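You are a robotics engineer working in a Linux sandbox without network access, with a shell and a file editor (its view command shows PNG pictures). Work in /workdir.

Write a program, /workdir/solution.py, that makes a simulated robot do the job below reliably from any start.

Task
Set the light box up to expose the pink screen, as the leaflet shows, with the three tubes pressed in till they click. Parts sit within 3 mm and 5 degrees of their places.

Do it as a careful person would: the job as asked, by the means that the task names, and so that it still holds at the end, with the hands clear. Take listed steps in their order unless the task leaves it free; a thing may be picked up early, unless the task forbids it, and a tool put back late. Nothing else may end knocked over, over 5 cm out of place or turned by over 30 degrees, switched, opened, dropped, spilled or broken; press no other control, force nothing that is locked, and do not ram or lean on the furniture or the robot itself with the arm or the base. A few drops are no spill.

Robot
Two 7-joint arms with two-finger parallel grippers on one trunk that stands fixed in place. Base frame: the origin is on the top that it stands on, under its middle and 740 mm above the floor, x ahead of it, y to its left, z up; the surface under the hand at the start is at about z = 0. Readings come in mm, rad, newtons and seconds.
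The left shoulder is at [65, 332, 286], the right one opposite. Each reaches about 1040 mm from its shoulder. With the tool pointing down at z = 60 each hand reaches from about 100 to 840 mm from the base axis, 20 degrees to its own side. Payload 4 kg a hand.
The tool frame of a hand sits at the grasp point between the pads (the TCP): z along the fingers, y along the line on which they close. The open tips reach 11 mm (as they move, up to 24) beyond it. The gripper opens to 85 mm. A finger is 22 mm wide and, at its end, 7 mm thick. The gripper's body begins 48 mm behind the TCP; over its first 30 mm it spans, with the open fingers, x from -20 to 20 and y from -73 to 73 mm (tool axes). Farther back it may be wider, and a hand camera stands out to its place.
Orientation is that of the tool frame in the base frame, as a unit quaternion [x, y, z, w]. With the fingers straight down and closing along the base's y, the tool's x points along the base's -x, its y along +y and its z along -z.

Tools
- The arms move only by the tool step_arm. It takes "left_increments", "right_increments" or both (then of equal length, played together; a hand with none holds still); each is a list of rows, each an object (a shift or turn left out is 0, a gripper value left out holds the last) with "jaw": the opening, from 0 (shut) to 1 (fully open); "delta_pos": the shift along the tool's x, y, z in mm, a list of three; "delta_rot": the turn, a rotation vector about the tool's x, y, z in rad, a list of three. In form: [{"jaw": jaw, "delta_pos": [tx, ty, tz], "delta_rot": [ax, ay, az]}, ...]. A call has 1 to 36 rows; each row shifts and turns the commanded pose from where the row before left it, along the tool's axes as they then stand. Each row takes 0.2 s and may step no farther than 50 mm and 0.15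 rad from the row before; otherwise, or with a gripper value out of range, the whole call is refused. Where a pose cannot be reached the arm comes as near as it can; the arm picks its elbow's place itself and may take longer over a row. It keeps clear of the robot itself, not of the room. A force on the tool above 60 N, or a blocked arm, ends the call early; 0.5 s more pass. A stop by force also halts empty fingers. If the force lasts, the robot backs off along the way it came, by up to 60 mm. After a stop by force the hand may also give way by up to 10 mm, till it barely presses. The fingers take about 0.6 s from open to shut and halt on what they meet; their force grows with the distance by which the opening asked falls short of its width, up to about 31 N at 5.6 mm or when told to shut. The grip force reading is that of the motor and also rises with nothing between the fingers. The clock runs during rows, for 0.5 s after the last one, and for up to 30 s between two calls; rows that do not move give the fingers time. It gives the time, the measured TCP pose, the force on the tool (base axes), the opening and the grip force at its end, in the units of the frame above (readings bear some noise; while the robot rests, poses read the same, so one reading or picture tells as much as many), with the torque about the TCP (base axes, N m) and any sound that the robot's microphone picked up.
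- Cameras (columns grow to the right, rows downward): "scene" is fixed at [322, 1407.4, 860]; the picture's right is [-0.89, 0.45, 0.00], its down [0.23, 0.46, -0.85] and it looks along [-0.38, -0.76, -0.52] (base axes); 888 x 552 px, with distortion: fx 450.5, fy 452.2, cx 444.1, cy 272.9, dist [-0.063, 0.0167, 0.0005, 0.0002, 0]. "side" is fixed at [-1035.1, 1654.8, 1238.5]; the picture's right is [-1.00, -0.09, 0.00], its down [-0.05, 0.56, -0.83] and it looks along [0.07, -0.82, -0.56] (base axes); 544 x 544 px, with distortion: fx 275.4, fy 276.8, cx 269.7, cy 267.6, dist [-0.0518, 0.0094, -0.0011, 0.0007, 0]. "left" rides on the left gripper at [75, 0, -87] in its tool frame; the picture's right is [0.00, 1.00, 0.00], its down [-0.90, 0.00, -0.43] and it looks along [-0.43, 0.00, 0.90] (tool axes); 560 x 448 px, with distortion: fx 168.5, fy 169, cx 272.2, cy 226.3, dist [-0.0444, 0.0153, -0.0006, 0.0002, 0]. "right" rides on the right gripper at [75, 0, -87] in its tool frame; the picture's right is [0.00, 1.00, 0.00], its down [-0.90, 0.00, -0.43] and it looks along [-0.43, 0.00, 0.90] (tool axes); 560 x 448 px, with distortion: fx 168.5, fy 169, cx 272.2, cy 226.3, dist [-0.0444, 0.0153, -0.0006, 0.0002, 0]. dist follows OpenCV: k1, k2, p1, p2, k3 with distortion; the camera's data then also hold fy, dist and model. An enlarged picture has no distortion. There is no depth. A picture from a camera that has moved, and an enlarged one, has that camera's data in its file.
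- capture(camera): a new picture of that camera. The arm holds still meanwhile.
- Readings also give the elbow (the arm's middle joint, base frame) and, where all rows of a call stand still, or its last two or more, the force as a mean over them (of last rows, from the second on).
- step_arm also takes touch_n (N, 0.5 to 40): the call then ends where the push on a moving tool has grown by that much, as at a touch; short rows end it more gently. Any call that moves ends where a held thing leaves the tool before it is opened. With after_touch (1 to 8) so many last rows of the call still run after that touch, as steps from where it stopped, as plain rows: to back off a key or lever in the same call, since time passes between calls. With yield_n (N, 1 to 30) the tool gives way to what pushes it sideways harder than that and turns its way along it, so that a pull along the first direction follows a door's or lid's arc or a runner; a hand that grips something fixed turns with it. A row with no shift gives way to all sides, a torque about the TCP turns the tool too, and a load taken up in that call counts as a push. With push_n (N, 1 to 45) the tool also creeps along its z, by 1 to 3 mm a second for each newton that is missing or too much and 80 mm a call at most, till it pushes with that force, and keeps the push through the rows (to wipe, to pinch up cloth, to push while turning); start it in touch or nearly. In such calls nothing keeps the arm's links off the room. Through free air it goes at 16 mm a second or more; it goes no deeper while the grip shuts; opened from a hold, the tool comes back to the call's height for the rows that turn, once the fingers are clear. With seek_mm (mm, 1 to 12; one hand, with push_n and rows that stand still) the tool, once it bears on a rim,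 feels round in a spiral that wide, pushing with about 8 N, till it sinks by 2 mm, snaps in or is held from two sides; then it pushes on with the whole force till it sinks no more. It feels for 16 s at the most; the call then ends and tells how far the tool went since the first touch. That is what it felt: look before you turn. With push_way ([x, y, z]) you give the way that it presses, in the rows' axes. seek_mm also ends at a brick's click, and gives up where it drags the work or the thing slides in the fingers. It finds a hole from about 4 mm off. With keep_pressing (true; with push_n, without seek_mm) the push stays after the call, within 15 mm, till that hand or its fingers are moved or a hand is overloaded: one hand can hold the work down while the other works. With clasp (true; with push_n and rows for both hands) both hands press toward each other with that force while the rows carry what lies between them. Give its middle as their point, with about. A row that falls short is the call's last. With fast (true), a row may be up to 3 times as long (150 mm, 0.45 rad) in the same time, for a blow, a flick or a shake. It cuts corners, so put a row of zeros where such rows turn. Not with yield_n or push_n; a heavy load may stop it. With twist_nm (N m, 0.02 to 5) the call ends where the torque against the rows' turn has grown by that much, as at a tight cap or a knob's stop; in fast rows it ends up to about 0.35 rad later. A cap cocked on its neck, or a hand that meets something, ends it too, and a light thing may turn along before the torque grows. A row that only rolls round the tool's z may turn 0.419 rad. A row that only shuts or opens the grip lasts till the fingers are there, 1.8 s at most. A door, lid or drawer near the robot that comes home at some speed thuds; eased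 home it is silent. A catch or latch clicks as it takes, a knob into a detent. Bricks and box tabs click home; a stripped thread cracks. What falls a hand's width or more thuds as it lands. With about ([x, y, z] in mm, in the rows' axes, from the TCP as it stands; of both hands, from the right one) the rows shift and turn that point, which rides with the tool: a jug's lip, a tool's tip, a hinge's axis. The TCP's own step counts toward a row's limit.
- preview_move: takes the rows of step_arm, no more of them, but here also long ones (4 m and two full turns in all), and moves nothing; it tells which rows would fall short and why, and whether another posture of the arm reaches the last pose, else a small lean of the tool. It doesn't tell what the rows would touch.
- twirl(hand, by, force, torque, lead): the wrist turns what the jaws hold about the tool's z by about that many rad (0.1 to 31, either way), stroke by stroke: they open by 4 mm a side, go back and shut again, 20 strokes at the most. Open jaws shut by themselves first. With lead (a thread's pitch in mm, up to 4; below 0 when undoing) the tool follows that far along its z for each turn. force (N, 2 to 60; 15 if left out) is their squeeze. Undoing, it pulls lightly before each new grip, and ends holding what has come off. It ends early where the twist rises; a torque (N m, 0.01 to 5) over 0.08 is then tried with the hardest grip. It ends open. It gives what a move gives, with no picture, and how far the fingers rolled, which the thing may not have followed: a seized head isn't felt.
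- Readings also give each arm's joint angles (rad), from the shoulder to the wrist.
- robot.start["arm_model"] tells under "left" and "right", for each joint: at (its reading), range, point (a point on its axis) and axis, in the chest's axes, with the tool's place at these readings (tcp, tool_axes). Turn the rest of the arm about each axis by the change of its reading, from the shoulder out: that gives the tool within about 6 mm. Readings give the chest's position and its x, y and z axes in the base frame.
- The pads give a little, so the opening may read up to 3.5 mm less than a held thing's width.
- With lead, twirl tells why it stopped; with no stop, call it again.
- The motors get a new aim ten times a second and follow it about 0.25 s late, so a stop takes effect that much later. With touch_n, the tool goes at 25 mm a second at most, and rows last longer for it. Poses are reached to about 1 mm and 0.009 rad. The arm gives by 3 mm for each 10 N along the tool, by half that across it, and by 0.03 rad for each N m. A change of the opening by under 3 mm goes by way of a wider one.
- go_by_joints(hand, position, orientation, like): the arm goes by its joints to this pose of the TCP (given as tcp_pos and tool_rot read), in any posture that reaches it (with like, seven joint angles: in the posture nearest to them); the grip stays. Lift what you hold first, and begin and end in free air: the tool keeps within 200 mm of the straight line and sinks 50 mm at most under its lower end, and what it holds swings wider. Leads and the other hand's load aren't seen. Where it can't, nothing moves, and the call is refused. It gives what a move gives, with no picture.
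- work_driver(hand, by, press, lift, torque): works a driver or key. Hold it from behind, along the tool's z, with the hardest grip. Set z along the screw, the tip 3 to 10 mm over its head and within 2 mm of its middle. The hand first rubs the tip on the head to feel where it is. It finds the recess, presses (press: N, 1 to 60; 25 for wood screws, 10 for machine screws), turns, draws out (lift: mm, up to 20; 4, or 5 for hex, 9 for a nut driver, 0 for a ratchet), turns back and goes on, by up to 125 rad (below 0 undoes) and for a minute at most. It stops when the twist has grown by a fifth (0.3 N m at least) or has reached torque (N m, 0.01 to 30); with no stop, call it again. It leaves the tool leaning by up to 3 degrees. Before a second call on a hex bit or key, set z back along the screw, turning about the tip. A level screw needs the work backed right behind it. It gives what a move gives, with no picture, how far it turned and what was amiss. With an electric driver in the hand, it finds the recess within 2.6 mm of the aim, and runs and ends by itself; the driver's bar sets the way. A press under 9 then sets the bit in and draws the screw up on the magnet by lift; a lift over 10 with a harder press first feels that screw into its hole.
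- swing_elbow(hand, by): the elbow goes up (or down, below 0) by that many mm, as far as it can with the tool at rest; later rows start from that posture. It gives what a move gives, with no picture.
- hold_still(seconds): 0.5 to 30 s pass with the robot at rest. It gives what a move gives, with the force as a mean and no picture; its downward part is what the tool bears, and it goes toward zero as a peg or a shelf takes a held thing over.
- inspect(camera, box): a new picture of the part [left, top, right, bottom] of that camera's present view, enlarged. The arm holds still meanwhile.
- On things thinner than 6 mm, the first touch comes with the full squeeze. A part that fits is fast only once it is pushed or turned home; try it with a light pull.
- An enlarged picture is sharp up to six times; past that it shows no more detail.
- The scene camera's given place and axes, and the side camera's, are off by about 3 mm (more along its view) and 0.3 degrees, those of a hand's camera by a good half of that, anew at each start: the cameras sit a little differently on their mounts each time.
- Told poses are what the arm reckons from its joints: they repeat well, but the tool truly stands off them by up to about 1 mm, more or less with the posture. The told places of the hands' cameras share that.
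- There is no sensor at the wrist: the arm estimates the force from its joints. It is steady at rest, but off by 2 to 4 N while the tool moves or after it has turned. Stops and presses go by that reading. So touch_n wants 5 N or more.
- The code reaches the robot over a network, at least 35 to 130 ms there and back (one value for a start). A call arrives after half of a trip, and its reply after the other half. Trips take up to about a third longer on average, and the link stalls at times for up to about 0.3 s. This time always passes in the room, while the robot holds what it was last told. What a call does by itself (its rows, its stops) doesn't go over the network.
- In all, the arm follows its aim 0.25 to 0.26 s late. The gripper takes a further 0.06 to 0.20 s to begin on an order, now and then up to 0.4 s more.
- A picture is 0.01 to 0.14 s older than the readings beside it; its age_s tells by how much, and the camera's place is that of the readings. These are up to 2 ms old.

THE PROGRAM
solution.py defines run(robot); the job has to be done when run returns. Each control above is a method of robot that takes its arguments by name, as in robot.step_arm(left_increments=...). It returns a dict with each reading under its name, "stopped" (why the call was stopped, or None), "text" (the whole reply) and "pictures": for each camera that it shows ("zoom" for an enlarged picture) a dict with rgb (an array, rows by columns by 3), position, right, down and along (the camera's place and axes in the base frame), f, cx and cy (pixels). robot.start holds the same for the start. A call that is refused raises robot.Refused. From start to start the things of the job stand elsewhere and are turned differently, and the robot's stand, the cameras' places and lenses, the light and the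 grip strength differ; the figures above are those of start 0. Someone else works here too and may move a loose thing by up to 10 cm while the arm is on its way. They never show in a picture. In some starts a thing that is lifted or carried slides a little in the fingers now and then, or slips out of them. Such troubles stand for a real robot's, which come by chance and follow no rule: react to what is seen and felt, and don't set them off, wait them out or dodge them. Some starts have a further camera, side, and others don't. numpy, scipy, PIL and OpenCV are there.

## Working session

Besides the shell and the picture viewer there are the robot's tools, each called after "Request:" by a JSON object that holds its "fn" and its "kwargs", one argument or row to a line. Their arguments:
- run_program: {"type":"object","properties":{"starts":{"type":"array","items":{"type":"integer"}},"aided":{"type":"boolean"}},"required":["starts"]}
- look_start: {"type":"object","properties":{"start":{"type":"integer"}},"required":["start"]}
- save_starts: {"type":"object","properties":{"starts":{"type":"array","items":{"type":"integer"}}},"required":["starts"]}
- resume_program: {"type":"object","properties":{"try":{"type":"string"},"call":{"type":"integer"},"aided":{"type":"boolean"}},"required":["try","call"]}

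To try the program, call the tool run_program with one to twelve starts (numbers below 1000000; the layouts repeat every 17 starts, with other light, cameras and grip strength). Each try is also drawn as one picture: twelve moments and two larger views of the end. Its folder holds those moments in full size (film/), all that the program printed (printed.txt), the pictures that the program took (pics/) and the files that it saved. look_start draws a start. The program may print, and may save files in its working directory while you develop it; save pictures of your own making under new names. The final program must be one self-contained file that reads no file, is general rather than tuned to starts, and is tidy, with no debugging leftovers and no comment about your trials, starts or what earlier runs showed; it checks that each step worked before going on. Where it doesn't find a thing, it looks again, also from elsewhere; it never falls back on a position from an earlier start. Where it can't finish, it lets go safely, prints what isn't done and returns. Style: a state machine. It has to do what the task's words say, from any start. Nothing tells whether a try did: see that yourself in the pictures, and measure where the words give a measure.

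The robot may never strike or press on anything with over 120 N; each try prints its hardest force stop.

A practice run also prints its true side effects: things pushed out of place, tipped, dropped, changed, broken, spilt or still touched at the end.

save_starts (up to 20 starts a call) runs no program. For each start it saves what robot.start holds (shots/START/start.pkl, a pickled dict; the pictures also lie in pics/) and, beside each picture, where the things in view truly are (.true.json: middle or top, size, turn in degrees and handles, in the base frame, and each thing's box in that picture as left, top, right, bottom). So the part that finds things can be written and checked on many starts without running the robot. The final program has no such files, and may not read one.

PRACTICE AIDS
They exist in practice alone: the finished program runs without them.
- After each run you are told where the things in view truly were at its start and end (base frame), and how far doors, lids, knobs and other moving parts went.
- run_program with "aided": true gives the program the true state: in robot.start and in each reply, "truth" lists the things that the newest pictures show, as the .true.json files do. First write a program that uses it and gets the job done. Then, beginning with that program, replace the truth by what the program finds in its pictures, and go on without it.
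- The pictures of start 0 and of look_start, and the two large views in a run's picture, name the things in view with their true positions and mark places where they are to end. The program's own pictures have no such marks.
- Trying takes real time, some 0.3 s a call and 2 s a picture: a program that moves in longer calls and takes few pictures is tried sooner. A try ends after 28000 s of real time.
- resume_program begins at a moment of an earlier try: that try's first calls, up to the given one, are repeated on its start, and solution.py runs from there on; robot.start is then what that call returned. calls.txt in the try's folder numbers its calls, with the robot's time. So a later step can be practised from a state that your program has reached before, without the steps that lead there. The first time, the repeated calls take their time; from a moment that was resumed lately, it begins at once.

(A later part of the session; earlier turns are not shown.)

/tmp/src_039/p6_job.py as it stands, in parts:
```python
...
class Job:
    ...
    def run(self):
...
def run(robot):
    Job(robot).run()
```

Request:
{"fn": "run_program", "kwargs": {
  "starts": [1015,1016,1017,1018,1019,1020,1021,1022,1023,1024,1025,1026]
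}}

```text
start 1015: the program ran to its end; ended at 658 s after 416 calls; force stops 0; side effects: none; picture: runs/039_start1015/film.png
truly, at the start (base frame, mm): framed film glass middle [425.0, 262.0, 17.0], turned -91.0 degrees; coated screen middle [426.0, -322.0, 21.0], turned -87.0 degrees; pressure pad middle [179.0, -114.0, 34.0], turned -110.0 degrees; ring weight middle [212.0, -262.0, 23.0], turned 74.0 degrees; ring weight middle [485.0, -146.0, 14.0], turned 166.0 degrees; lamp tube middle [143.0, 256.0, 13.0], turned 1.0 degrees; lamp tube middle [195.0, 334.0, 15.0], turned -172.0 degrees; lamp tube middle [158.0, 58.0, 8.0], turned 57.0 degrees; light box middle [361.0, -35.0, 33.0], turned -90.0 degrees; tube board middle [360.0, 262.0, 12.0], turned -91.0 degrees; light box leaflet middle [648.0, -22.0, 133.0], turned -92.0 degrees; blue t-shirt middle [380.0, 582.0, 36.0], its own corners (two of the hem, then the upper outer ends) [[301.0, 582.0, 2.0], [373.0, 593.0, 2.0], [428.0, 490.0, 1.0], [326.0, 665.0, 1.0]], the middle of its top edge [463.0, 569.0, 5.0], 19% lying open; pad board middle [351.0, -326.0, 5.0], turned -87.0 degrees
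truly, at the end (base frame, mm): framed film glass middle [361.0, -34.0, 60.0], turned -90.0 degrees; coated screen middle [360.0, -35.0, 69.0], turned 90.0 degrees; pressure pad middle [361.0, -34.0, 92.0], turned -90.0 degrees; ring weight middle [361.0, -73.0, 100.0], turned 161.0 degrees; ring weight middle [362.0, 4.0, 100.0], turned -98.0 degrees; lamp tube middle [405.0, -35.0, 30.0], turned 90.0 degrees; lamp tube middle [361.0, -35.0, 30.0], turned 90.0 degrees; folded blue t-shirt middle [130.0, 695.0, 31.0], turned -89.0 degrees; folded blue t-shirt middle [140.0, 699.0, 10.0], turned -91.0 degrees; white tray middle [98.0, -730.0, 18.0], turned -90.0 degrees; blue t-shirt middle [380.0, 582.0, 36.0], its own corners (two of the hem, then the upper outer ends) [[301.0, 582.0, 2.0], [373.0, 593.0, 2.0], [428.0, 490.0, 1.0], [326.0, 665.0, 1.0]], the middle of its top edge [463.0, 569.0, 5.0], 19% lying open
approach: the tube is not in sight
the tube is in place
the tube is in place
the tube is in place
the film glass is in place
the screen is in place
the pad is in place
the ring is in place
the ring is in place
the light box is set up

start 1016: the program ran to its end; ended at 856 s after 504 calls; force stops 0; side effects: none; picture: runs/039_start1016/film.png
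truly, at the start (base frame, mm): framed film glass middle [491.0, 319.0, 16.0], turned -86.0 degrees; coated screen middle [451.0, -323.0, 21.0], turned -92.0 degrees; pressure pad middle [302.0, -248.0, 43.0], turned 98.0 degrees; ring weight middle [233.0, -453.0, 20.0], turned -174.0 degrees; ring weight middle [156.0, -308.0, 14.0], turned 76.0 degrees; lamp tube middle [161.0, 171.0, 8.0], turned -67.0 degrees; lamp tube middle [321.0, 100.0, 8.0], turned -171.0 degrees; lamp tube middle [346.0, 333.0, 17.0], turned 103.0 degrees; tube board middle [362.0, 255.0, 12.0], turned -90.0 degrees; light box middle [361.0, -35.0, 33.0], turned -90.0 degrees; light box leaflet middle [648.0, -30.0, 133.0], turned -90.0 degrees; pad board middle [376.0, -321.0, 5.0], turned -92.0 degrees; yellow towel middle [618.0, -411.0, 26.0], its own corners [[628.0, -423.0, 3.0], [631.0, -521.0, 28.0], [616.0, -494.0, 52.0], [680.0, -298.0, 10.0]], 21% lying open
truly, at the end (base frame, mm): framed film glass middle [361.0, -36.0, 60.0], turned -90.0 degrees; coated screen middle [361.0, -34.0, 69.0], turned 90.0 degrees; pressure pad middle [361.0, -36.0, 92.0], turned -90.0 degrees; ring weight middle [362.0, -73.0, 100.0], turned 97.0 degrees; ring weight middle [361.0, 2.0, 100.0], turned -8.0 degrees; lamp tube middle [405.0, -35.0, 30.0], turned 90.0 degrees; lamp tube middle [317.0, -35.0, 30.0], turned 90.0 degrees; lamp tube middle [361.0, -35.0, 30.0], turned 90.0 degrees; folded blue t-shirt middle [130.0, 695.0, 31.0], turned -89.0 degrees; folded blue t-shirt middle [140.0, 699.0, 10.0], turned -91.0 degrees; white tray middle [98.0, -730.0, 18.0], turned -90.0 degrees; blue t-shirt middle [380.0, 582.0, 36.0], its own corners (two of the hem, then the upper outer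 ends) [[301.0, 583.0, 2.0], [373.0, 593.0, 2.0], [427.0, 490.0, 1.0], [325.0, 665.0, 1.0]], the middle of its top edge [463.0, 569.0, 5.0], 19% lying open
the tube is in place
align: the tube cannot be made out in the fingers
the tube is in place
the tube is in place
the film glass is in place
carry: stopped in row 7 (right hand): the held thing left the tool; the commanded pose is now the measured one
the screen is in place
the pad is in place
the ring is in place
the ring is in place
the light box is set up

start 1017: the program ran to its end; ended at 528 s after 370 calls; force stops 0; side effects: none; picture: runs/039_start1017/film.png
truly, at the start (base frame, mm): framed film glass middle [436.0, 341.0, 17.0], turned -91.0 degrees; coated screen middle [432.0, -202.0, 21.0], turned -85.0 degrees; pressure pad middle [155.0, -79.0, 40.0], turned 179.0 degrees; ring weight middle [113.0, -226.0, 14.0], turned -101.0 degrees; ring weight middle [280.0, -338.0, 23.0], turned -46.0 degrees; lamp tube middle [165.0, 246.0, 13.0], turned 177.0 degrees; lamp tube middle [175.0, 414.0, 8.0], turned -94.0 degrees; lamp tube middle [321.0, 343.0, 23.0], turned -91.0 degrees; tube board middle [371.0, 342.0, 12.0], turned -91.0 degrees; light box middle [361.0, 65.0, 33.0], turned -90.0 degrees; pad board middle [357.0, -209.0, 5.0], turned -85.0 degrees; light box leaflet middle [651.0, 95.0, 133.0], turned -91.0 degrees; blue t-shirt middle [380.0, 682.0, 36.0], its own corners (two of the hem, then the upper outer ends) [[301.0, 682.0, 2.0], [373.0, 693.0, 2.0], [428.0, 590.0, 1.0], [326.0, 765.0, 1.0]], the middle of its top edge [463.0, 669.0, 5.0], 19% lying open
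truly, at the end (base frame, mm): framed film glass middle [360.0, 66.0, 60.0], turned -90.0 degrees; coated screen middle [360.0, 66.0, 69.0], turned 90.0 degrees; pressure pad middle [360.0, 66.0, 92.0], turned 90.0 degrees; ring weight middle [360.0, 104.0, 100.0], turned 172.0 degrees; ring weight middle [359.0, 28.0, 100.0], turned -105.0 degrees; lamp tube middle [405.0, 65.0, 30.0], turned -90.0 degrees; lamp tube middle [317.0, 65.0, 30.0], turned 90.0 degrees; lamp tube middle [361.0, 65.0, 30.0], turned -90.0 degrees; white tray middle [98.0, -630.0, 18.0], turned -90.0 degrees; folded blue t-shirt middle [130.0, 795.0, 31.0], turned -89.0 degrees; folded blue t-shirt middle [140.0, 799.0, 10.0], turned -91.0 degrees; folded green shorts middle [367.0, -620.0, 24.0], turned -89.0 degrees; folded green shorts middle [359.0, -623.0, 8.0], turned -91.0 degrees; blue t-shirt middle [380.0, 682.0, 36.0], its own corners (two of the hem, then the upper outer ends) [[301.0, 682.0, 2.0], [373.0, 693.0, 2.0], [428.0, 590.0, 1.0], [326.0, 765.0, 1.0]], the middle of its top edge [463.0, 669.0, 5.0], 19% lying open
the tube is in place
the tube is in place
the tube is in place
the film glass is in place
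the screen is in place
the pad is in place
the ring is in place
the ring is in place
the light box is set up

start 1018: the program ran to its end; ended at 529 s after 394 calls; force stops 0; side effects: none; picture: runs/039_start1018/film.png
truly, at the start (base frame, mm): framed film glass middle [430.0, 455.0, 17.0], turned -93.0 degrees; coated screen middle [441.0, -113.0, 21.0], turned -88.0 degrees; pressure pad middle [179.0, 24.0, 40.0], turned -104.0 degrees; ring weight middle [122.0, -175.0, 14.0], turned 156.0 degrees; ring weight middle [326.0, -155.0, 23.0], turned -3.0 degrees; lamp tube middle [170.0, 526.0, 13.0], turned 46.0 degrees; lamp tube middle [309.0, 440.0, 21.0], turned -89.0 degrees; lamp tube middle [154.0, 330.0, 8.0], turned 76.0 degrees; tube board middle [365.0, 459.0, 12.0], turned -93.0 degrees; blue t-shirt middle [380.0, 782.0, 36.0], its own corners (two of the hem, then the upper outer ends) [[301.0, 782.0, 2.0], [373.0, 793.0, 2.0], [428.0, 690.0, 1.0], [326.0, 865.0, 1.0]], the middle of its top edge [463.0, 769.0, 5.0], 19% lying open; light box middle [361.0, 165.0, 33.0], turned -90.0 degrees; pad board middle [366.0, -115.0, 5.0], turned -88.0 degrees; light box leaflet middle [651.0, 169.0, 133.0], turned -90.0 degrees
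truly, at the end (base frame, mm): framed film glass middle [361.0, 166.0, 60.0], turned -90.0 degrees; coated screen middle [361.0, 166.0, 69.0], turned 90.0 degrees; pressure pad middle [361.0, 165.0, 92.0], turned 91.0 degrees; ring weight middle [361.0, 203.0, 100.0], turned 68.0 degrees; ring weight middle [361.0, 127.0, 100.0], turned -92.0 degrees; lamp tube middle [405.0, 165.0, 30.0], turned -90.0 degrees; lamp tube middle [361.0, 165.0, 30.0], turned 90.0 degrees; lamp tube middle [317.0, 165.0, 30.0], turned -90.0 degrees; white tray middle [98.0, -530.0, 18.0], turned -90.0 degrees; folded green shorts middle [367.0, -520.0, 24.0], turned -89.0 degrees; folded green shorts middle [359.0, -523.0, 8.0], turned -91.0 degrees; tube board middle [365.0, 459.0, 12.0], turned -93.0 degrees
the tube is in place
the tube is in place
the tube is in place
the film glass is in place
the screen is in place
the pad is in place
the ring is in place
the ring is in place
the light box is set up

start 1019: the program ran to its end; ended at 547 s after 378 calls; force stops 0; side effects: none; picture: runs/039_start1019/film.png
truly, at the start (base frame, mm): framed film glass middle [402.0, 312.0, 17.0], turned -90.0 degrees; coated screen middle [435.0, -308.0, 21.0], turned 80.0 degrees; pressure pad middle [195.0, -87.0, 39.0], turned 88.0 degrees; ring weight middle [199.0, -269.0, 21.0], turned -108.0 degrees; ring weight middle [293.0, -393.0, 23.0], turned 137.0 degrees; lamp tube middle [220.0, 335.0, 23.0], turned -89.0 degrees; lamp tube middle [145.0, 198.0, 13.0], turned -154.0 degrees; lamp tube middle [174.0, 343.0, 8.0], turned 105.0 degrees; light box leaflet middle [643.0, 7.0, 133.0], turned -91.0 degrees; light box middle [361.0, 15.0, 33.0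], turned -90.0 degrees; pad board middle [363.0, -275.0, 5.0], turned -88.0 degrees; tube board middle [356.0, 337.0, 12.0], turned -89.0 degrees; yellow towel middle [618.0, -361.0, 26.0], its own corners [[628.0, -373.0, 3.0], [631.0, -472.0, 28.0], [616.0, -445.0, 52.0], [680.0, -248.0, 10.0]], 21% lying open
truly, at the end (base frame, mm): framed film glass middle [361.0, 16.0, 60.0], turned -90.0 degrees; coated screen middle [361.0, 16.0, 69.0], turned -90.0 degrees; pressure pad middle [360.0, 16.0, 92.0], turned -90.0 degrees; ring weight middle [361.0, 54.0, 100.0], turned -79.0 degrees; ring weight middle [360.0, -21.0, 100.0], turned 108.0 degrees; lamp tube middle [405.0, 15.0, 30.0], turned -90.0 degrees; lamp tube middle [361.0, 15.0, 30.0], turned 90.0 degrees; lamp tube middle [317.0, 15.0, 30.0], turned 90.0 degrees; white tray middle [98.0, -680.0, 18.0], turned -90.0 degrees; folded blue t-shirt middle [130.0, 745.0, 31.0], turned -89.0 degrees; folded blue t-shirt middle [140.0, 749.0, 10.0], turned -91.0 degrees; blue t-shirt middle [380.0, 632.0, 36.0], its own corners (two of the hem, then the upper outer ends) [[301.0, 632.0, 2.0], [373.0, 643.0, 2.0], [428.0, 540.0, 1.0], [326.0, 715.0, 1.0]], the middle of its top edge [463.0, 619.0, 5.0], 19% lying open; folded green shorts middle [367.0, -670.0, 24.0], turned -89.0 degrees
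the tube is in place
the tube is in place
the tube is in place
the film glass is in place
the screen is in place
the pad is in place
the ring is in place
the ring is in place
the light box is set up

start 1020: the program ran to its end; ended at 658 s after 424 calls; force stops 0; side effects: none; picture: runs/039_start1020/film.png
truly, at the start (base frame, mm): framed film glass middle [398.0, 382.0, 17.0], turned -86.0 degrees; coated screen middle [435.0, -227.0, 21.0], turned -87.0 degrees; pressure pad middle [286.0, -204.0, 43.0], turned 104.0 degrees; ring weight middle [61.0, -139.0, 14.0], turned 61.0 degrees; ring weight middle [215.0, -54.0, 14.0], turned -136.0 degrees; lamp tube middle [167.0, 48.0, 8.0], turned -167.0 degrees; lamp tube middle [135.0, 196.0, 8.0], turned 49.0 degrees; lamp tube middle [219.0, 374.0, 17.0], turned 148.0 degrees; tube board middle [334.0, 378.0, 12.0], turned -86.0 degrees; light box middle [361.0, 65.0, 33.0], turned -90.0 degrees; pad board middle [360.0, -232.0, 5.0], turned -87.0 degrees; blue t-shirt middle [380.0, 682.0, 36.0], its own corners (two of the hem, then the upper outer ends) [[301.0, 683.0, 2.0], [373.0, 693.0, 2.0], [427.0, 590.0, 1.0], [325.0, 765.0, 1.0]], the middle of its top edge [463.0, 669.0, 5.0], 19% lying open; light box leaflet middle [644.0, 140.0, 133.0], turned -89.0 degrees; yellow towel middle [618.0, -311.0, 26.0], its own corners [[628.0, -323.0, 3.0], [631.0, -421.0, 28.0], [616.0, -394.0, 52.0], [680.0, -198.0, 10.0]], 21% lying open
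truly, at the end (base frame, mm): framed film glass middle [361.0, 66.0, 60.0], turned -90.0 degrees; coated screen middle [361.0, 66.0, 69.0], turned 90.0 degrees; pressure pad middle [361.0, 67.0, 92.0], turned 90.0 degrees; ring weight middle [361.0, 28.0, 100.0], turned 157.0 degrees; ring weight middle [361.0, 105.0, 100.0], turned -50.0 degrees; lamp tube middle [361.0, 65.0, 30.0], turned -90.0 degrees; lamp tube middle [405.0, 65.0, 30.0], turned 90.0 degrees; lamp tube middle [317.0, 65.0, 30.0], turned -90.0 degrees; white tray middle [98.0, -630.0, 18.0], turned -90.0 degrees; folded blue t-shirt middle [130.0, 795.0, 31.0], turned -89.0 degrees; folded blue t-shirt middle [140.0, 799.0, 10.0], turned -91.0 degrees; folded green shorts middle [367.0, -620.0, 24.0], turned -89.0 degrees; folded green shorts middle [359.0, -623.0, 8.0], turned -91.0 degrees; blue t-shirt middle [380.0, 682.0, 36.0], its own corners (two of the hem, then the upper outer ends) [[301.0, 683.0, 2.0], [373.0, 693.0, 2.0], [427.0, 590.0, 1.0], [325.0, 765.0, 1.0]], the middle of its top edge [463.0, 669.0, 5.0], 19% lying open
the tube is in place
the tube is in place
the tube is in place
the film glass is in place
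the screen is in place
the pad is in place
the ring is in place
carry: the ring has left the fingers
recover: stopped in row 1 (left hand): the held thing left the tool; the commanded pose is now the measured one
the ring is in place
the light box is set up

start 1021: the program ran to its end; ended at 605 s after 400 calls; force stops 0; side effects: none; picture: runs/039_start1021/film.png
truly, at the start (base frame, mm): framed film glass middle [437.0, 342.0, 17.0], turned 97.0 degrees; coated screen middle [429.0, -204.0, 21.0], turned -87.0 degrees; pressure pad middle [142.0, -185.0, 40.0], turned -147.0 degrees; ring weight middle [193.0, -316.0, 20.0], turned -14.0 degrees; ring weight middle [313.0, -343.0, 21.0], turned -37.0 degrees; lamp tube middle [217.0, 265.0, 17.0], turned -24.0 degrees; lamp tube middle [148.0, 137.0, 8.0], turned 114.0 degrees; lamp tube middle [157.0, 400.0, 13.0], turned 1.0 degrees; yellow towel middle [618.0, -311.0, 26.0], its own corners [[628.0, -323.0, 3.0], [631.0, -421.0, 28.0], [616.0, -394.0, 52.0], [680.0, -198.0, 10.0]], 21% lying open; pad board middle [354.0, -208.0, 5.0], turned -87.0 degrees; light box middle [361.0, 65.0, 33.0], turned -90.0 degrees; light box leaflet middle [652.0, 47.0, 133.0], turned -90.0 degrees; tube board middle [354.0, 368.0, 12.0], turned -88.0 degrees
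truly, at the end (base frame, mm): framed film glass middle [361.0, 65.0, 60.0], turned -90.0 degrees; coated screen middle [362.0, 66.0, 69.0], turned 90.0 degrees; pressure pad middle [361.0, 65.0, 92.0], turned -91.0 degrees; ring weight middle [362.0, 27.0, 100.0], turned 172.0 degrees; ring weight middle [363.0, 104.0, 100.0], turned 82.0 degrees; lamp tube middle [361.0, 65.0, 30.0], turned 90.0 degrees; lamp tube middle [317.0, 65.0, 30.0], turned -90.0 degrees; white tray middle [98.0, -630.0, 18.0], turned -90.0 degrees; folded blue t-shirt middle [130.0, 795.0, 31.0], turned -89.0 degrees; folded blue t-shirt middle [140.0, 799.0, 10.0], turned -91.0 degrees; folded green shorts middle [367.0, -620.0, 24.0], turned -89.0 degrees; folded green shorts middle [359.0, -623.0, 8.0], turned -91.0 degrees; blue t-shirt middle [380.0, 682.0, 36.0], its own corners (two of the hem, then the upper outer ends) [[301.0, 683.0, 2.0], [373.0, 693.0, 2.0], [427.0, 590.0, 1.0], [325.0, 765.0, 1.0]], the middle of its top edge [463.0, 669.0, 5.0], 19% lying open
the tube is in place
the tube is in place
the tube is in place
the film glass is in place
the screen is in place
the pad is in place
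the ring is in place
the ring is in place
the light box is set up

start 1022: the program ran to its end; ended at 625 s after 429 calls; force stops 0; side effects: none; picture: runs/039_start1022/film.png
truly, at the start (base frame, mm): framed film glass middle [433.0, 153.0, 17.0], turned -91.0 degrees; coated screen middle [437.0, -420.0, 21.0], turned -90.0 degrees; pressure pad middle [154.0, -166.0, 34.0], turned 71.0 degrees; ring weight middle [248.0, -359.0, 23.0], turned 96.0 degrees; ring weight middle [199.0, -446.0, 21.0], turned -25.0 degrees; lamp tube middle [135.0, 157.0, 8.0], turned 142.0 degrees; lamp tube middle [179.0, -13.0, 8.0], turned -36.0 degrees; lamp tube middle [317.0, 155.0, 23.0], turned -91.0 degrees; pad board middle [362.0, -420.0, 5.0], turned -90.0 degrees; yellow towel middle [618.0, -511.0, 26.0], its own corners [[628.0, -523.0, 3.0], [631.0, -621.0, 28.0], [616.0, -594.0, 52.0], [680.0, -398.0, 10.0]], 21% lying open; light box leaflet middle [652.0, -129.0, 133.0], turned -90.0 degrees; light box middle [361.0, -135.0, 33.0], turned -90.0 degrees; tube board middle [368.0, 154.0, 12.0], turned -91.0 degrees
truly, at the end (base frame, mm): framed film glass middle [361.0, -134.0, 60.0], turned -90.0 degrees; coated screen middle [361.0, -134.0, 69.0], turned 90.0 degrees; pressure pad middle [361.0, -133.0, 92.0], turned 90.0 degrees; ring weight middle [361.0, -95.0, 100.0], turned -173.0 degrees; ring weight middle [361.0, -171.0, 100.0], turned 67.0 degrees; lamp tube middle [317.0, -135.0, 30.0], turned -90.0 degrees; lamp tube middle [361.0, -135.0, 30.0], turned -90.0 degrees; lamp tube middle [405.0, -135.0, 30.0], turned -90.0 degrees; folded blue t-shirt middle [130.0, 595.0, 31.0], turned -89.0 degrees; folded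 blue t-shirt middle [140.0, 599.0, 10.0], turned -91.0 degrees; blue t-shirt middle [380.0, 482.0, 36.0], its own corners (two of the hem, then the upper outer ends) [[301.0, 483.0, 2.0], [373.0, 493.0, 2.0], [428.0, 390.0, 1.0], [325.0, 565.0, 1.0]], the middle of its top edge [463.0, 469.0, 5.0], 19% lying open; white tray middle [98.0, -830.0, 18.0], turned -90.0 degrees
the tube is in place
grip: the fingers shut to 0.0 mm, not 15
the tube is in place
the tube is in place
the film glass is in place
the screen is in place
the pad is in place
the ring is in place
the ring is in place
the light box is set up

start 1023: the program ran to its end; ended at 669 s after 423 calls; force stops 0; side effects: none; picture: runs/039_start1023/film.png
truly, at the start (base frame, mm): framed film glass middle [431.0, 380.0, 17.0], turned -90.0 degrees; coated screen middle [436.0, -225.0, 21.0], turned -90.0 degrees; pressure pad middle [271.0, -181.0, 43.0], turned -90.0 degrees; ring weight middle [154.0, -105.0, 14.0], turned -64.0 degrees; ring weight middle [74.0, -119.0, 14.0], turned -26.0 degrees; lamp tube middle [197.0, 290.0, 15.0], turned -163.0 degrees; lamp tube middle [155.0, 69.0, 8.0], turned 140.0 degrees; lamp tube middle [147.0, 375.0, 8.0], turned -81.0 degrees; pad board middle [361.0, -225.0, 5.0], turned -90.0 degrees; light box leaflet middle [641.0, 65.0, 133.0], turned -90.0 degrees; light box middle [361.0, 65.0, 33.0], turned -90.0 degrees; tube board middle [366.0, 381.0, 12.0], turned -90.0 degrees; yellow towel middle [618.0, -311.0, 26.0], its own corners [[628.0, -323.0, 3.0], [631.0, -421.0, 28.0], [616.0, -394.0, 52.0], [680.0, -198.0, 10.0]], 21% lying open
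truly, at the end (base frame, mm): framed film glass middle [361.0, 65.0, 60.0], turned -90.0 degrees; coated screen middle [361.0, 65.0, 69.0], turned 90.0 degrees; pressure pad middle [360.0, 65.0, 92.0], turned 89.0 degrees; ring weight middle [360.0, 27.0, 100.0], turned -37.0 degrees; ring weight middle [361.0, 102.0, 100.0], turned -116.0 degrees; lamp tube middle [405.0, 65.0, 30.0], turned 90.0 degrees; lamp tube middle [361.0, 65.0, 30.0], turned 90.0 degrees; lamp tube middle [317.0, 65.0, 30.0], turned 90.0 degrees; white tray middle [98.0, -630.0, 18.0], turned -90.0 degrees; folded blue t-shirt middle [130.0, 795.0, 31.0], turned -89.0 degrees; folded blue t-shirt middle [140.0, 799.0, 10.0], turned -91.0 degrees; folded green shorts middle [367.0, -620.0, 24.0], turned -89.0 degrees; folded green shorts middle [359.0, -623.0, 8.0], turned -91.0 degrees; blue t-shirt middle [380.0, 682.0, 36.0], its own corners (two of the hem, then the upper outer ends) [[301.0, 683.0, 2.0], [373.0, 693.0, 2.0], [427.0, 590.0, 1.0], [325.0, 765.0, 1.0]], the middle of its top edge [463.0, 669.0, 5.0], 19% lying open
the tube is in place
the tube is in place
the tube is in place
grip: stopped in row 8 (left hand): the held thing left the tool; the commanded pose is now the measured one
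the film glass is in place
the screen is in place
the pad is in place
the ring is in place
the ring is in place
the light box is set up

start 1024: the program ran to its end; ended at 567 s after 396 calls; force stops 0; side effects: none; picture: runs/039_start1024/film.png
truly, at the start (base frame, mm): framed film glass middle [444.0, 368.0, 17.0], turned -90.0 degrees; coated screen middle [461.0, -264.0, 21.0], turned -3.0 degrees; pressure pad middle [177.0, -119.0, 40.0], turned 174.0 degrees; ring weight middle [74.0, -249.0, 14.0], turned 89.0 degrees; ring weight middle [294.0, -274.0, 23.0], turned 75.0 degrees; lamp tube middle [245.0, 370.0, 23.0], turned -90.0 degrees; lamp tube middle [171.0, 371.0, 8.0], turned -76.0 degrees; lamp tube middle [234.0, 110.0, 8.0], turned 104.0 degrees; light box middle [361.0, 65.0, 33.0], turned -90.0 degrees; tube board middle [379.0, 369.0, 12.0], turned -90.0 degrees; pad board middle [371.0, -205.0, 5.0], turned -92.0 degrees; light box leaflet middle [648.0, 70.0, 133.0], turned -90.0 degrees; blue t-shirt middle [380.0, 682.0, 36.0], its own corners (two of the hem, then the upper outer ends) [[301.0, 683.0, 2.0], [373.0, 693.0, 2.0], [427.0, 590.0, 1.0], [325.0, 765.0, 1.0]], the middle of its top edge [463.0, 669.0, 5.0], 19% lying open
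truly, at the end (base frame, mm): framed film glass middle [361.0, 66.0, 60.0], turned -90.0 degrees; coated screen middle [361.0, 66.0, 69.0], turned 90.0 degrees; pressure pad middle [361.0, 67.0, 92.0], turned 90.0 degrees; ring weight middle [361.0, 28.0, 100.0], turned -30.0 degrees; ring weight middle [362.0, 105.0, 100.0], turned 158.0 degrees; lamp tube middle [361.0, 65.0, 30.0], turned -90.0 degrees; lamp tube middle [317.0, 65.0, 30.0], turned -90.0 degrees; white tray middle [98.0, -630.0, 18.0], turned -90.0 degrees; folded blue t-shirt middle [130.0, 795.0, 31.0], turned -89.0 degrees; folded blue t-shirt middle [140.0, 799.0, 10.0], turned -91.0 degrees; folded green shorts middle [367.0, -620.0, 24.0], turned -89.0 degrees; folded green shorts middle [359.0, -623.0, 8.0], turned -91.0 degrees; blue t-shirt middle [380.0, 682.0, 36.0], its own corners (two of the hem, then the upper outer ends) [[301.0, 683.0, 2.0], [373.0, 693.0, 2.0], [427.0, 590.0, 1.0], [325.0, 765.0, 1.0]], the middle of its top edge [463.0, 669.0, 5.0], 19% lying open
the tube is in place
the tube is in place
the tube is in place
the film glass is in place
the screen is in place
the pad is in place
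the ring is in place
the ring is in place
the light box is set up

start 1025: the program ran to its end; ended at 579 s after 390 calls; force stops 0; side effects: none; picture: runs/039_start1025/film.png
truly, at the start (base frame, mm): framed film glass middle [434.0, 303.0, 17.0], turned -88.0 degrees; coated screen middle [453.0, -331.0, 21.0], turned -90.0 degrees; pressure pad middle [231.0, -296.0, 43.0], turned -151.0 degrees; ring weight middle [219.0, -92.0, 14.0], turned 45.0 degrees; ring weight middle [263.0, -421.0, 23.0], turned -123.0 degrees; lamp tube middle [190.0, 264.0, 8.0], turned -90.0 degrees; lamp tube middle [277.0, 297.0, 23.0], turned -88.0 degrees; lamp tube middle [145.0, 82.0, 8.0], turned 156.0 degrees; tube board middle [369.0, 300.0, 12.0], turned -88.0 degrees; light box middle [361.0, -35.0, 33.0], turned -90.0 degrees; light box leaflet middle [648.0, -30.0, 133.0], turned -90.0 degrees; pad board middle [378.0, -330.0, 5.0], turned -90.0 degrees; yellow towel middle [618.0, -411.0, 26.0], its own corners [[628.0, -423.0, 3.0], [631.0, -521.0, 28.0], [616.0, -494.0, 52.0], [680.0, -298.0, 10.0]], 21% lying open
truly, at the end (base frame, mm): framed film glass middle [361.0, -34.0, 60.0], turned -90.0 degrees; coated screen middle [361.0, -34.0, 69.0], turned 90.0 degrees; pressure pad middle [362.0, -33.0, 92.0], turned -90.0 degrees; ring weight middle [361.0, 4.0, 100.0], turned 135.0 degrees; ring weight middle [361.0, -72.0, 100.0], turned -38.0 degrees; lamp tube middle [317.0, -35.0, 30.0], turned -90.0 degrees; lamp tube middle [405.0, -35.0, 30.0], turned 90.0 degrees; folded blue t-shirt middle [130.0, 695.0, 31.0], turned -89.0 degrees; folded blue t-shirt middle [140.0, 699.0, 10.0], turned -91.0 degrees; white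 tray middle [98.0, -730.0, 18.0], turned -90.0 degrees; blue t-shirt middle [380.0, 582.0, 36.0], its own corners (two of the hem, then the upper outer ends) [[301.0, 583.0, 2.0], [373.0, 593.0, 2.0], [427.0, 490.0, 1.0], [325.0, 665.0, 1.0]], the middle of its top edge [463.0, 569.0, 5.0], 19% lying open
the tube is in place
the tube is in place
the tube is in place
the film glass is in place
the screen is in place
the pad is in place
the ring is in place
the ring is in place
the light box is set up

start 1026: the program ran to its end; ended at 573 s after 389 calls; force stops 0; side effects: none; picture: runs/039_start1026/film.png
truly, at the start (base frame, mm): framed film glass middle [432.0, 519.0, 17.0], turned 3.0 degrees; coated screen middle [387.0, -95.0, 21.0], turned 142.0 degrees; pressure pad middle [146.0, -75.0, 40.0], turned 117.0 degrees; ring weight middle [214.0, -235.0, 23.0], turned -142.0 degrees; ring weight middle [284.0, -254.0, 21.0], turned -117.0 degrees; lamp tube middle [189.0, 192.0, 8.0], turned 85.0 degrees; lamp tube middle [142.0, 535.0, 14.0], turned -44.0 degrees; lamp tube middle [485.0, 216.0, 8.0], turned -80.0 degrees; light box middle [361.0, 165.0, 33.0], turned -90.0 degrees; pad board middle [343.0, -125.0, 5.0], turned -93.0 degrees; tube board middle [323.0, 488.0, 12.0], turned -96.0 degrees; light box leaflet middle [635.0, 184.0, 133.0], turned -91.0 degrees; blue t-shirt middle [380.0, 782.0, 36.0], its own corners (two of the hem, then the upper outer ends) [[301.0, 782.0, 2.0], [373.0, 793.0, 2.0], [428.0, 690.0, 1.0], [326.0, 865.0, 1.0]], the middle of its top edge [463.0, 769.0, 5.0], 19% lying open; yellow towel middle [618.0, -211.0, 26.0], its own corners [[628.0, -223.0, 3.0], [631.0, -322.0, 28.0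], [616.0, -295.0, 52.0], [680.0, -98.0, 10.0]], 21% lying open
truly, at the end (base frame, mm): framed film glass middle [361.0, 166.0, 60.0], turned -90.0 degrees; coated screen middle [361.0, 165.0, 69.0], turned 90.0 degrees; pressure pad middle [361.0, 165.0, 92.0], turned 90.0 degrees; ring weight middle [362.0, 203.0, 100.0], turned -52.0 degrees; ring weight middle [361.0, 127.0, 100.0], turned -23.0 degrees; lamp tube middle [361.0, 165.0, 30.0], turned 90.0 degrees; lamp tube middle [405.0, 165.0, 30.0], turned 90.0 degrees; lamp tube middle [317.0, 165.0, 30.0], turned 90.0 degrees; white tray middle [98.0, -530.0, 18.0], turned -90.0 degrees; tube board middle [323.0, 488.0, 12.0], turned -96.0 degrees; folded green shorts middle [367.0, -520.0, 24.0], turned -89.0 degrees; folded green shorts middle [359.0, -523.0, 8.0], turned -91.0 degrees
the tube is in place
the tube is in place
the tube is in place
the film glass is in place
the screen is in place
the pad is in place
the ring is in place
the ring is in place
the light box is set up
```

```bash
cd /workdir; cat dev/mont.py; ls runs/039_start1015 ; ls runs/039_start1015/pics | grep -c png; ls runs/039_start1015/pics | grep png | sed -n '1,200p' | tr '\n' ' '; head -5 runs/039_start1015/calls.txt
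```

```text
import sys,cv2,numpy as np
out=sys.argv[1]; cols=int(sys.argv[2]); rot='-r' in sys.argv
fs=[f for f in sys.argv[3:] if f!='-r']
ims=[]
for f in fs:
    im=cv2.imread(f)
    if rot: im=im[::-1,::-1].copy()
    s=min(560/im.shape[1],448/im.shape[0]); im=cv2.resize(im,None,fx=s,fy=s,interpolation=cv2.INTER_AREA)
    c=np.zeros((448,560,3),np.uint8); c[:im.shape[0],:im.shape[1]]=im[:448,:560]
    cv2.putText(c,'/'.join(f.split('/')[-2:])[-40:],(4,14),0,0.45,(0,255,255),1); ims.append(c)
while len(ims)%cols: ims.append(ims[0]*0)
cv2.imwrite(out,np.vstack([np.hstack(ims[i:i+cols]) for i in range(0,len(ims),cols)]))
calls.txt
film
film.png
pics
printed.txt
solution.py
117
000_left.png 000_right.png 000_scene.png 000_side.png 005_right.png 008_right.png 012_right.png 015_right.png 021_left.png 024_left.png 028_left.png 031_left.png 039_right.png 044_right.png 045_zoom.png 055_right.png 058_right.png 062_right.png 065_right.png 071_left.png 074_left.png 078_left.png 081_left.png 089_right.png 093_right.png 094_zoom.png 101_right.png 105_right.png 110_right.png 111_zoom.png 116_right.png 130_right.png 131_zoom.png 138_right.png 142_right.png 143_zoom.png 151_right.png 157_right.png 161_right.png 162_zoom.png 166_right.png 174_right.png 175_zoom.png 182_right.png 186_right.png 187_zoom.png 194_right.png 198_right.png 201_right.png 202_zoom.png 206_right.png 218_right.png 219_zoom.png 226_left.png 227_zoom.png 231_left.png 232_zoom.png 238_left.png 242_left.png 243_zoom.png 250_left.png 254_left.png 259_left.png 260_zoom.png 265_left.png 271_left.png 272_zoom.png 280_right.png 284_right.png 285_zoom.png 291_right.png 296_right.png 299_right.png 300_zoom.png 304_right.png 306_right.png 307_zoom.png 311_right.png 312_zoom.png 318_right.png 319_zoom.png 327_left.png 331_left.png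 332_zoom.png 338_left.png 343_left.png 346_left.png 347_zoom.png 351_left.png 353_left.png 354_zoom.png 360_left.png 361_zoom.png 369_right.png 373_right.png 374_zoom.png 381_right.png 385_right.png 388_right.png 389_zoom.png 393_right.png 396_right.png 397_zoom.png 403_right.png 404_zoom.png 411_left.png 415_left.png 416_zoom.png 424_left.png 428_left.png 432_left.png 433_zoom.png 437_left.png 439_left.png 440_zoom.png 448_left.png 449_zoom.png 1 4.8 s go_by_joints
2 19.2 s go_by_joints
3 20.3 s hold_still
4 20.4 s capture
5 22.4 s go_by_joints
```

View /workdir/runs/039_start1016/film.png

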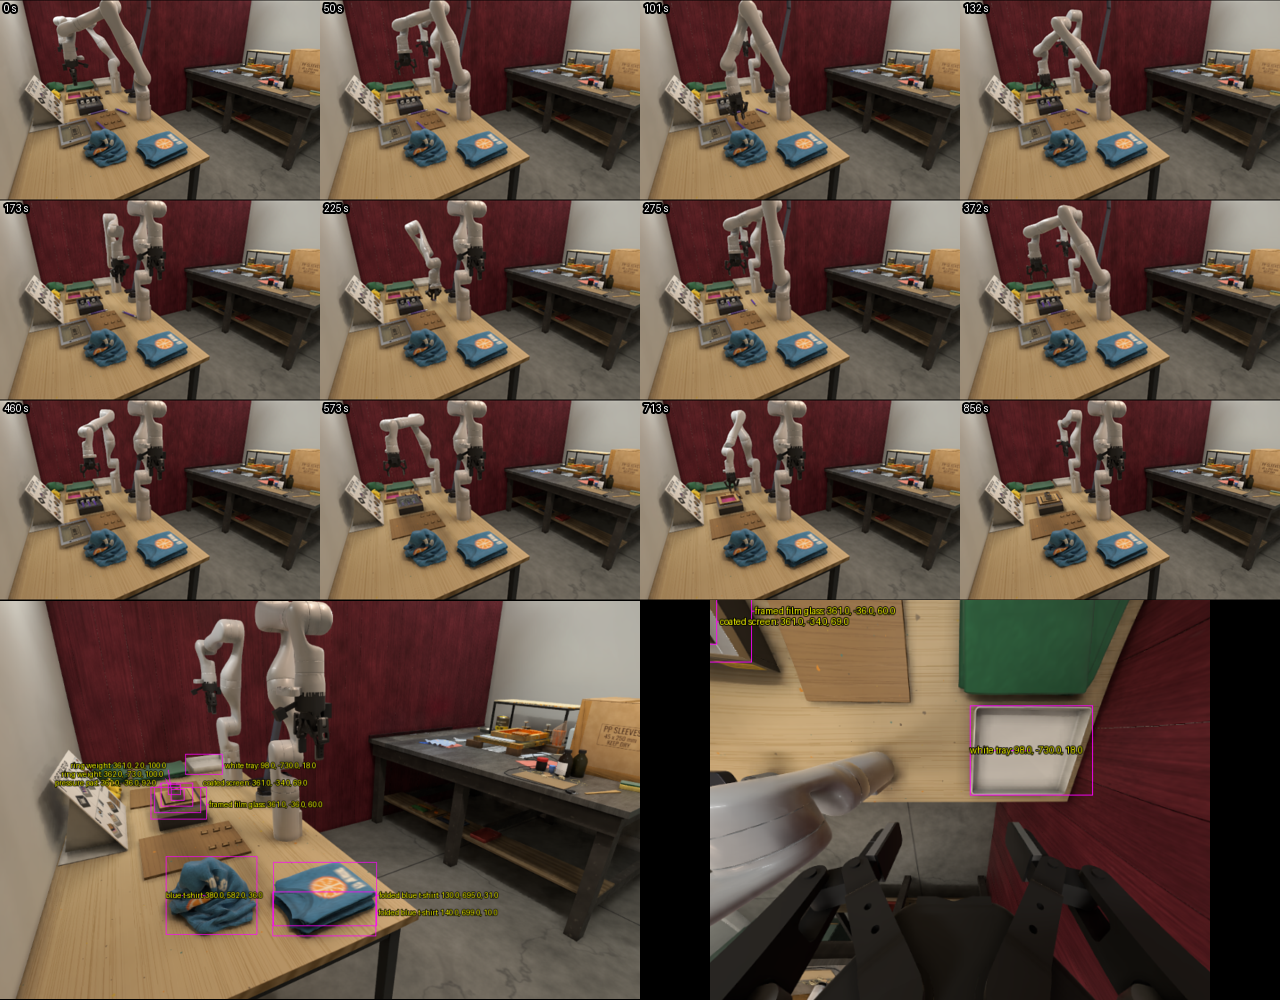

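```bash
cd /workdir; F=""; for s in 1015 1021 1024 1025; do d=runs/039_start$s/pics; Z=($(ls $d/*_zoom.png)); n=${#Z[@]}; echo $s $n; done
python - <<'E'
import glob,cv2,numpy as np,subprocess
fs=[]
for s in (1015,1021,1024,1025):
    Z=sorted(glob.glob(f'/workdir/runs/039_start{s}/pics/*_zoom.png'))
    def purple(f):
        im=cv2.imread(f).astype(int); b,g,r=im[...,0],im[...,1],im[...,2]
        return ((b>g*1.35)&(b>r*1.05)&(b>40)).mean()
    # the picture of the box taken just before the glass is fetched, and the last picture
    fs+=[Z[-21],Z[-19],Z[-1]]
subprocess.run(['python','/workdir/dev/mont.py','/tmp/m.png','3',*fs])
E
```

```text
1015 32
1021 34
1024 34
1025 34
```

View /tmp/m.png

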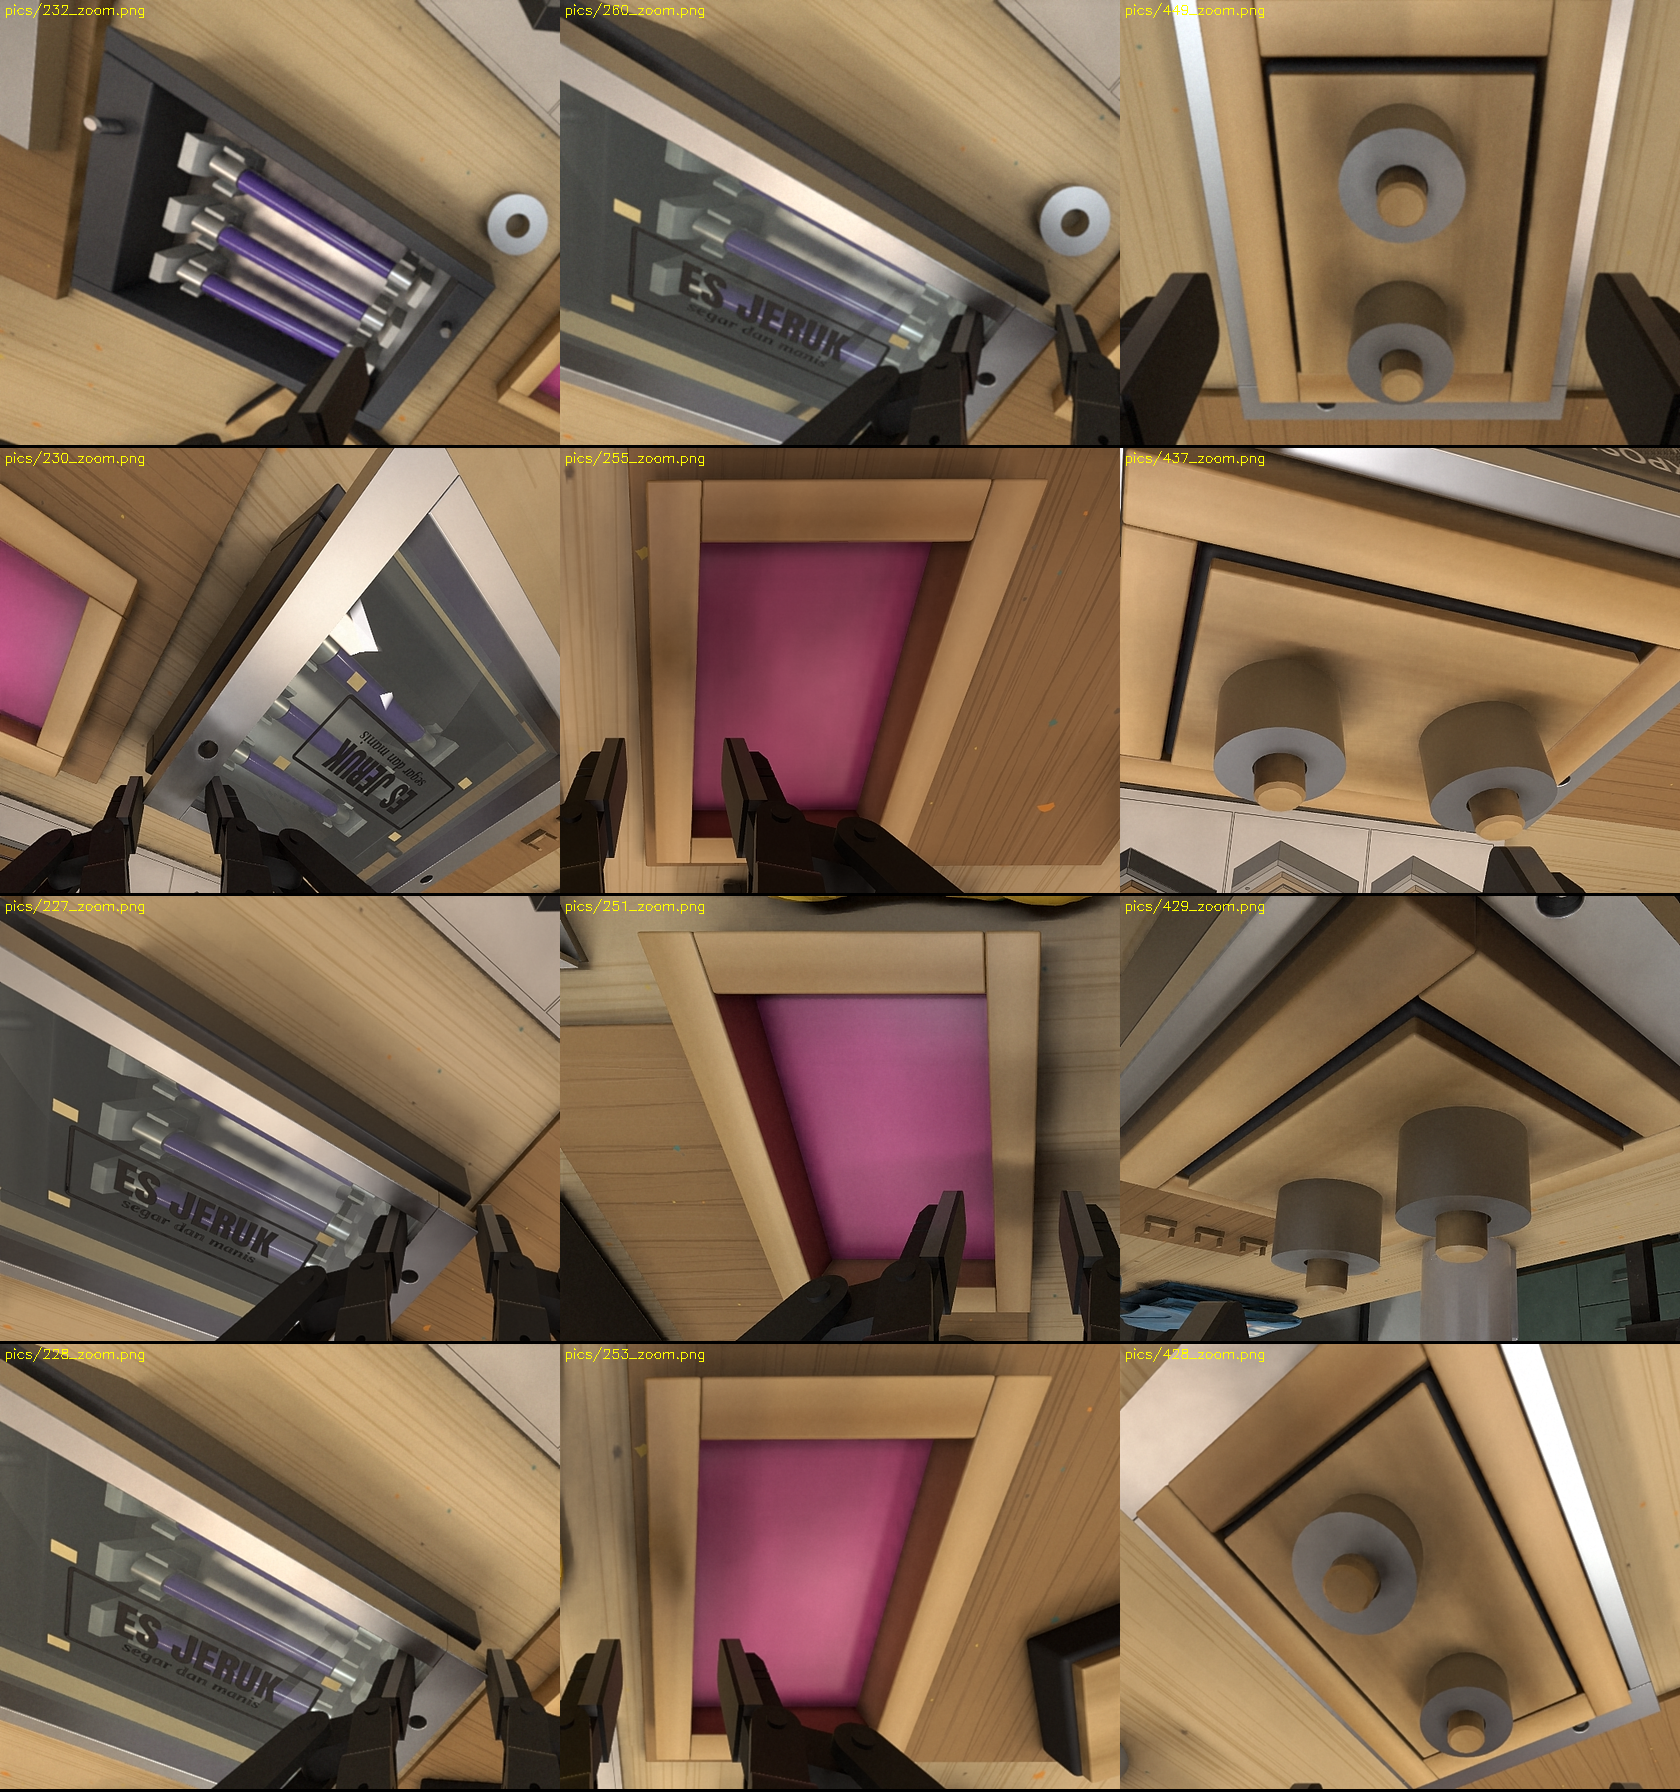

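```bash
cd /workdir; for s in 1016 1022; do echo $s; ls runs/039_start$s/pics | grep png | sed -n '13,44p' | tr '\n' ' '; echo; done
python - <<'E'
import glob,subprocess,os
def pics(s): return sorted(glob.glob(f'/workdir/runs/039_start{s}/pics/*.png'))
import cv2,numpy as np
for s,a,b in ((1016,20,36),(1022,20,36),(1015,8,24)):
    fs=pics(s)[a:b]
    ims=[]
    for f in fs:
        im=cv2.imread(f); k=min(400/im.shape[1],320/im.shape[0]); im=cv2.resize(im,None,fx=k,fy=k,interpolation=cv2.INTER_AREA)
        c=np.zeros((320,400,3),np.uint8); c[:im.shape[0],:im.shape[1]]=im[:320,:400]; cv2.putText(c,os.path.basename(f),(4,14),0,0.5,(0,255,255),1); ims.append(c)
    cv2.imwrite(f'/tmp/m{s}.png',np.vstack([np.hstack(ims[i:i+4]) for i in range(0,16,4)]))
E
```

```text
1016
038_left.png 043_left.png 044_zoom.png 052_left.png 057_left.png 060_left.png 061_zoom.png 066_left.png 073_left.png 074_zoom.png 084_right.png 088_right.png 089_zoom.png 096_right.png 100_right.png 101_zoom.png 109_right.png 115_right.png 130_right.png 133_right.png 136_right.png 140_right.png 145_left.png 148_left.png 151_left.png 154_left.png 160_left.png 164_left.png 165_zoom.png 172_left.png 176_left.png 179_left.png 
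1022
039_left.png 043_left.png 044_zoom.png 052_left.png 059_left.png 062_left.png 063_zoom.png 067_left.png 068_zoom.png 073_left.png 085_left.png 086_zoom.png 096_right.png 100_right.png 101_zoom.png 116_right.png 120_right.png 123_right.png 127_right.png 132_left.png 135_left.png 138_left.png 142_left.png 148_left.png 152_left.png 153_zoom.png 160_left.png 165_left.png 168_left.png 169_zoom.png 173_left.png 186_left.png 
```

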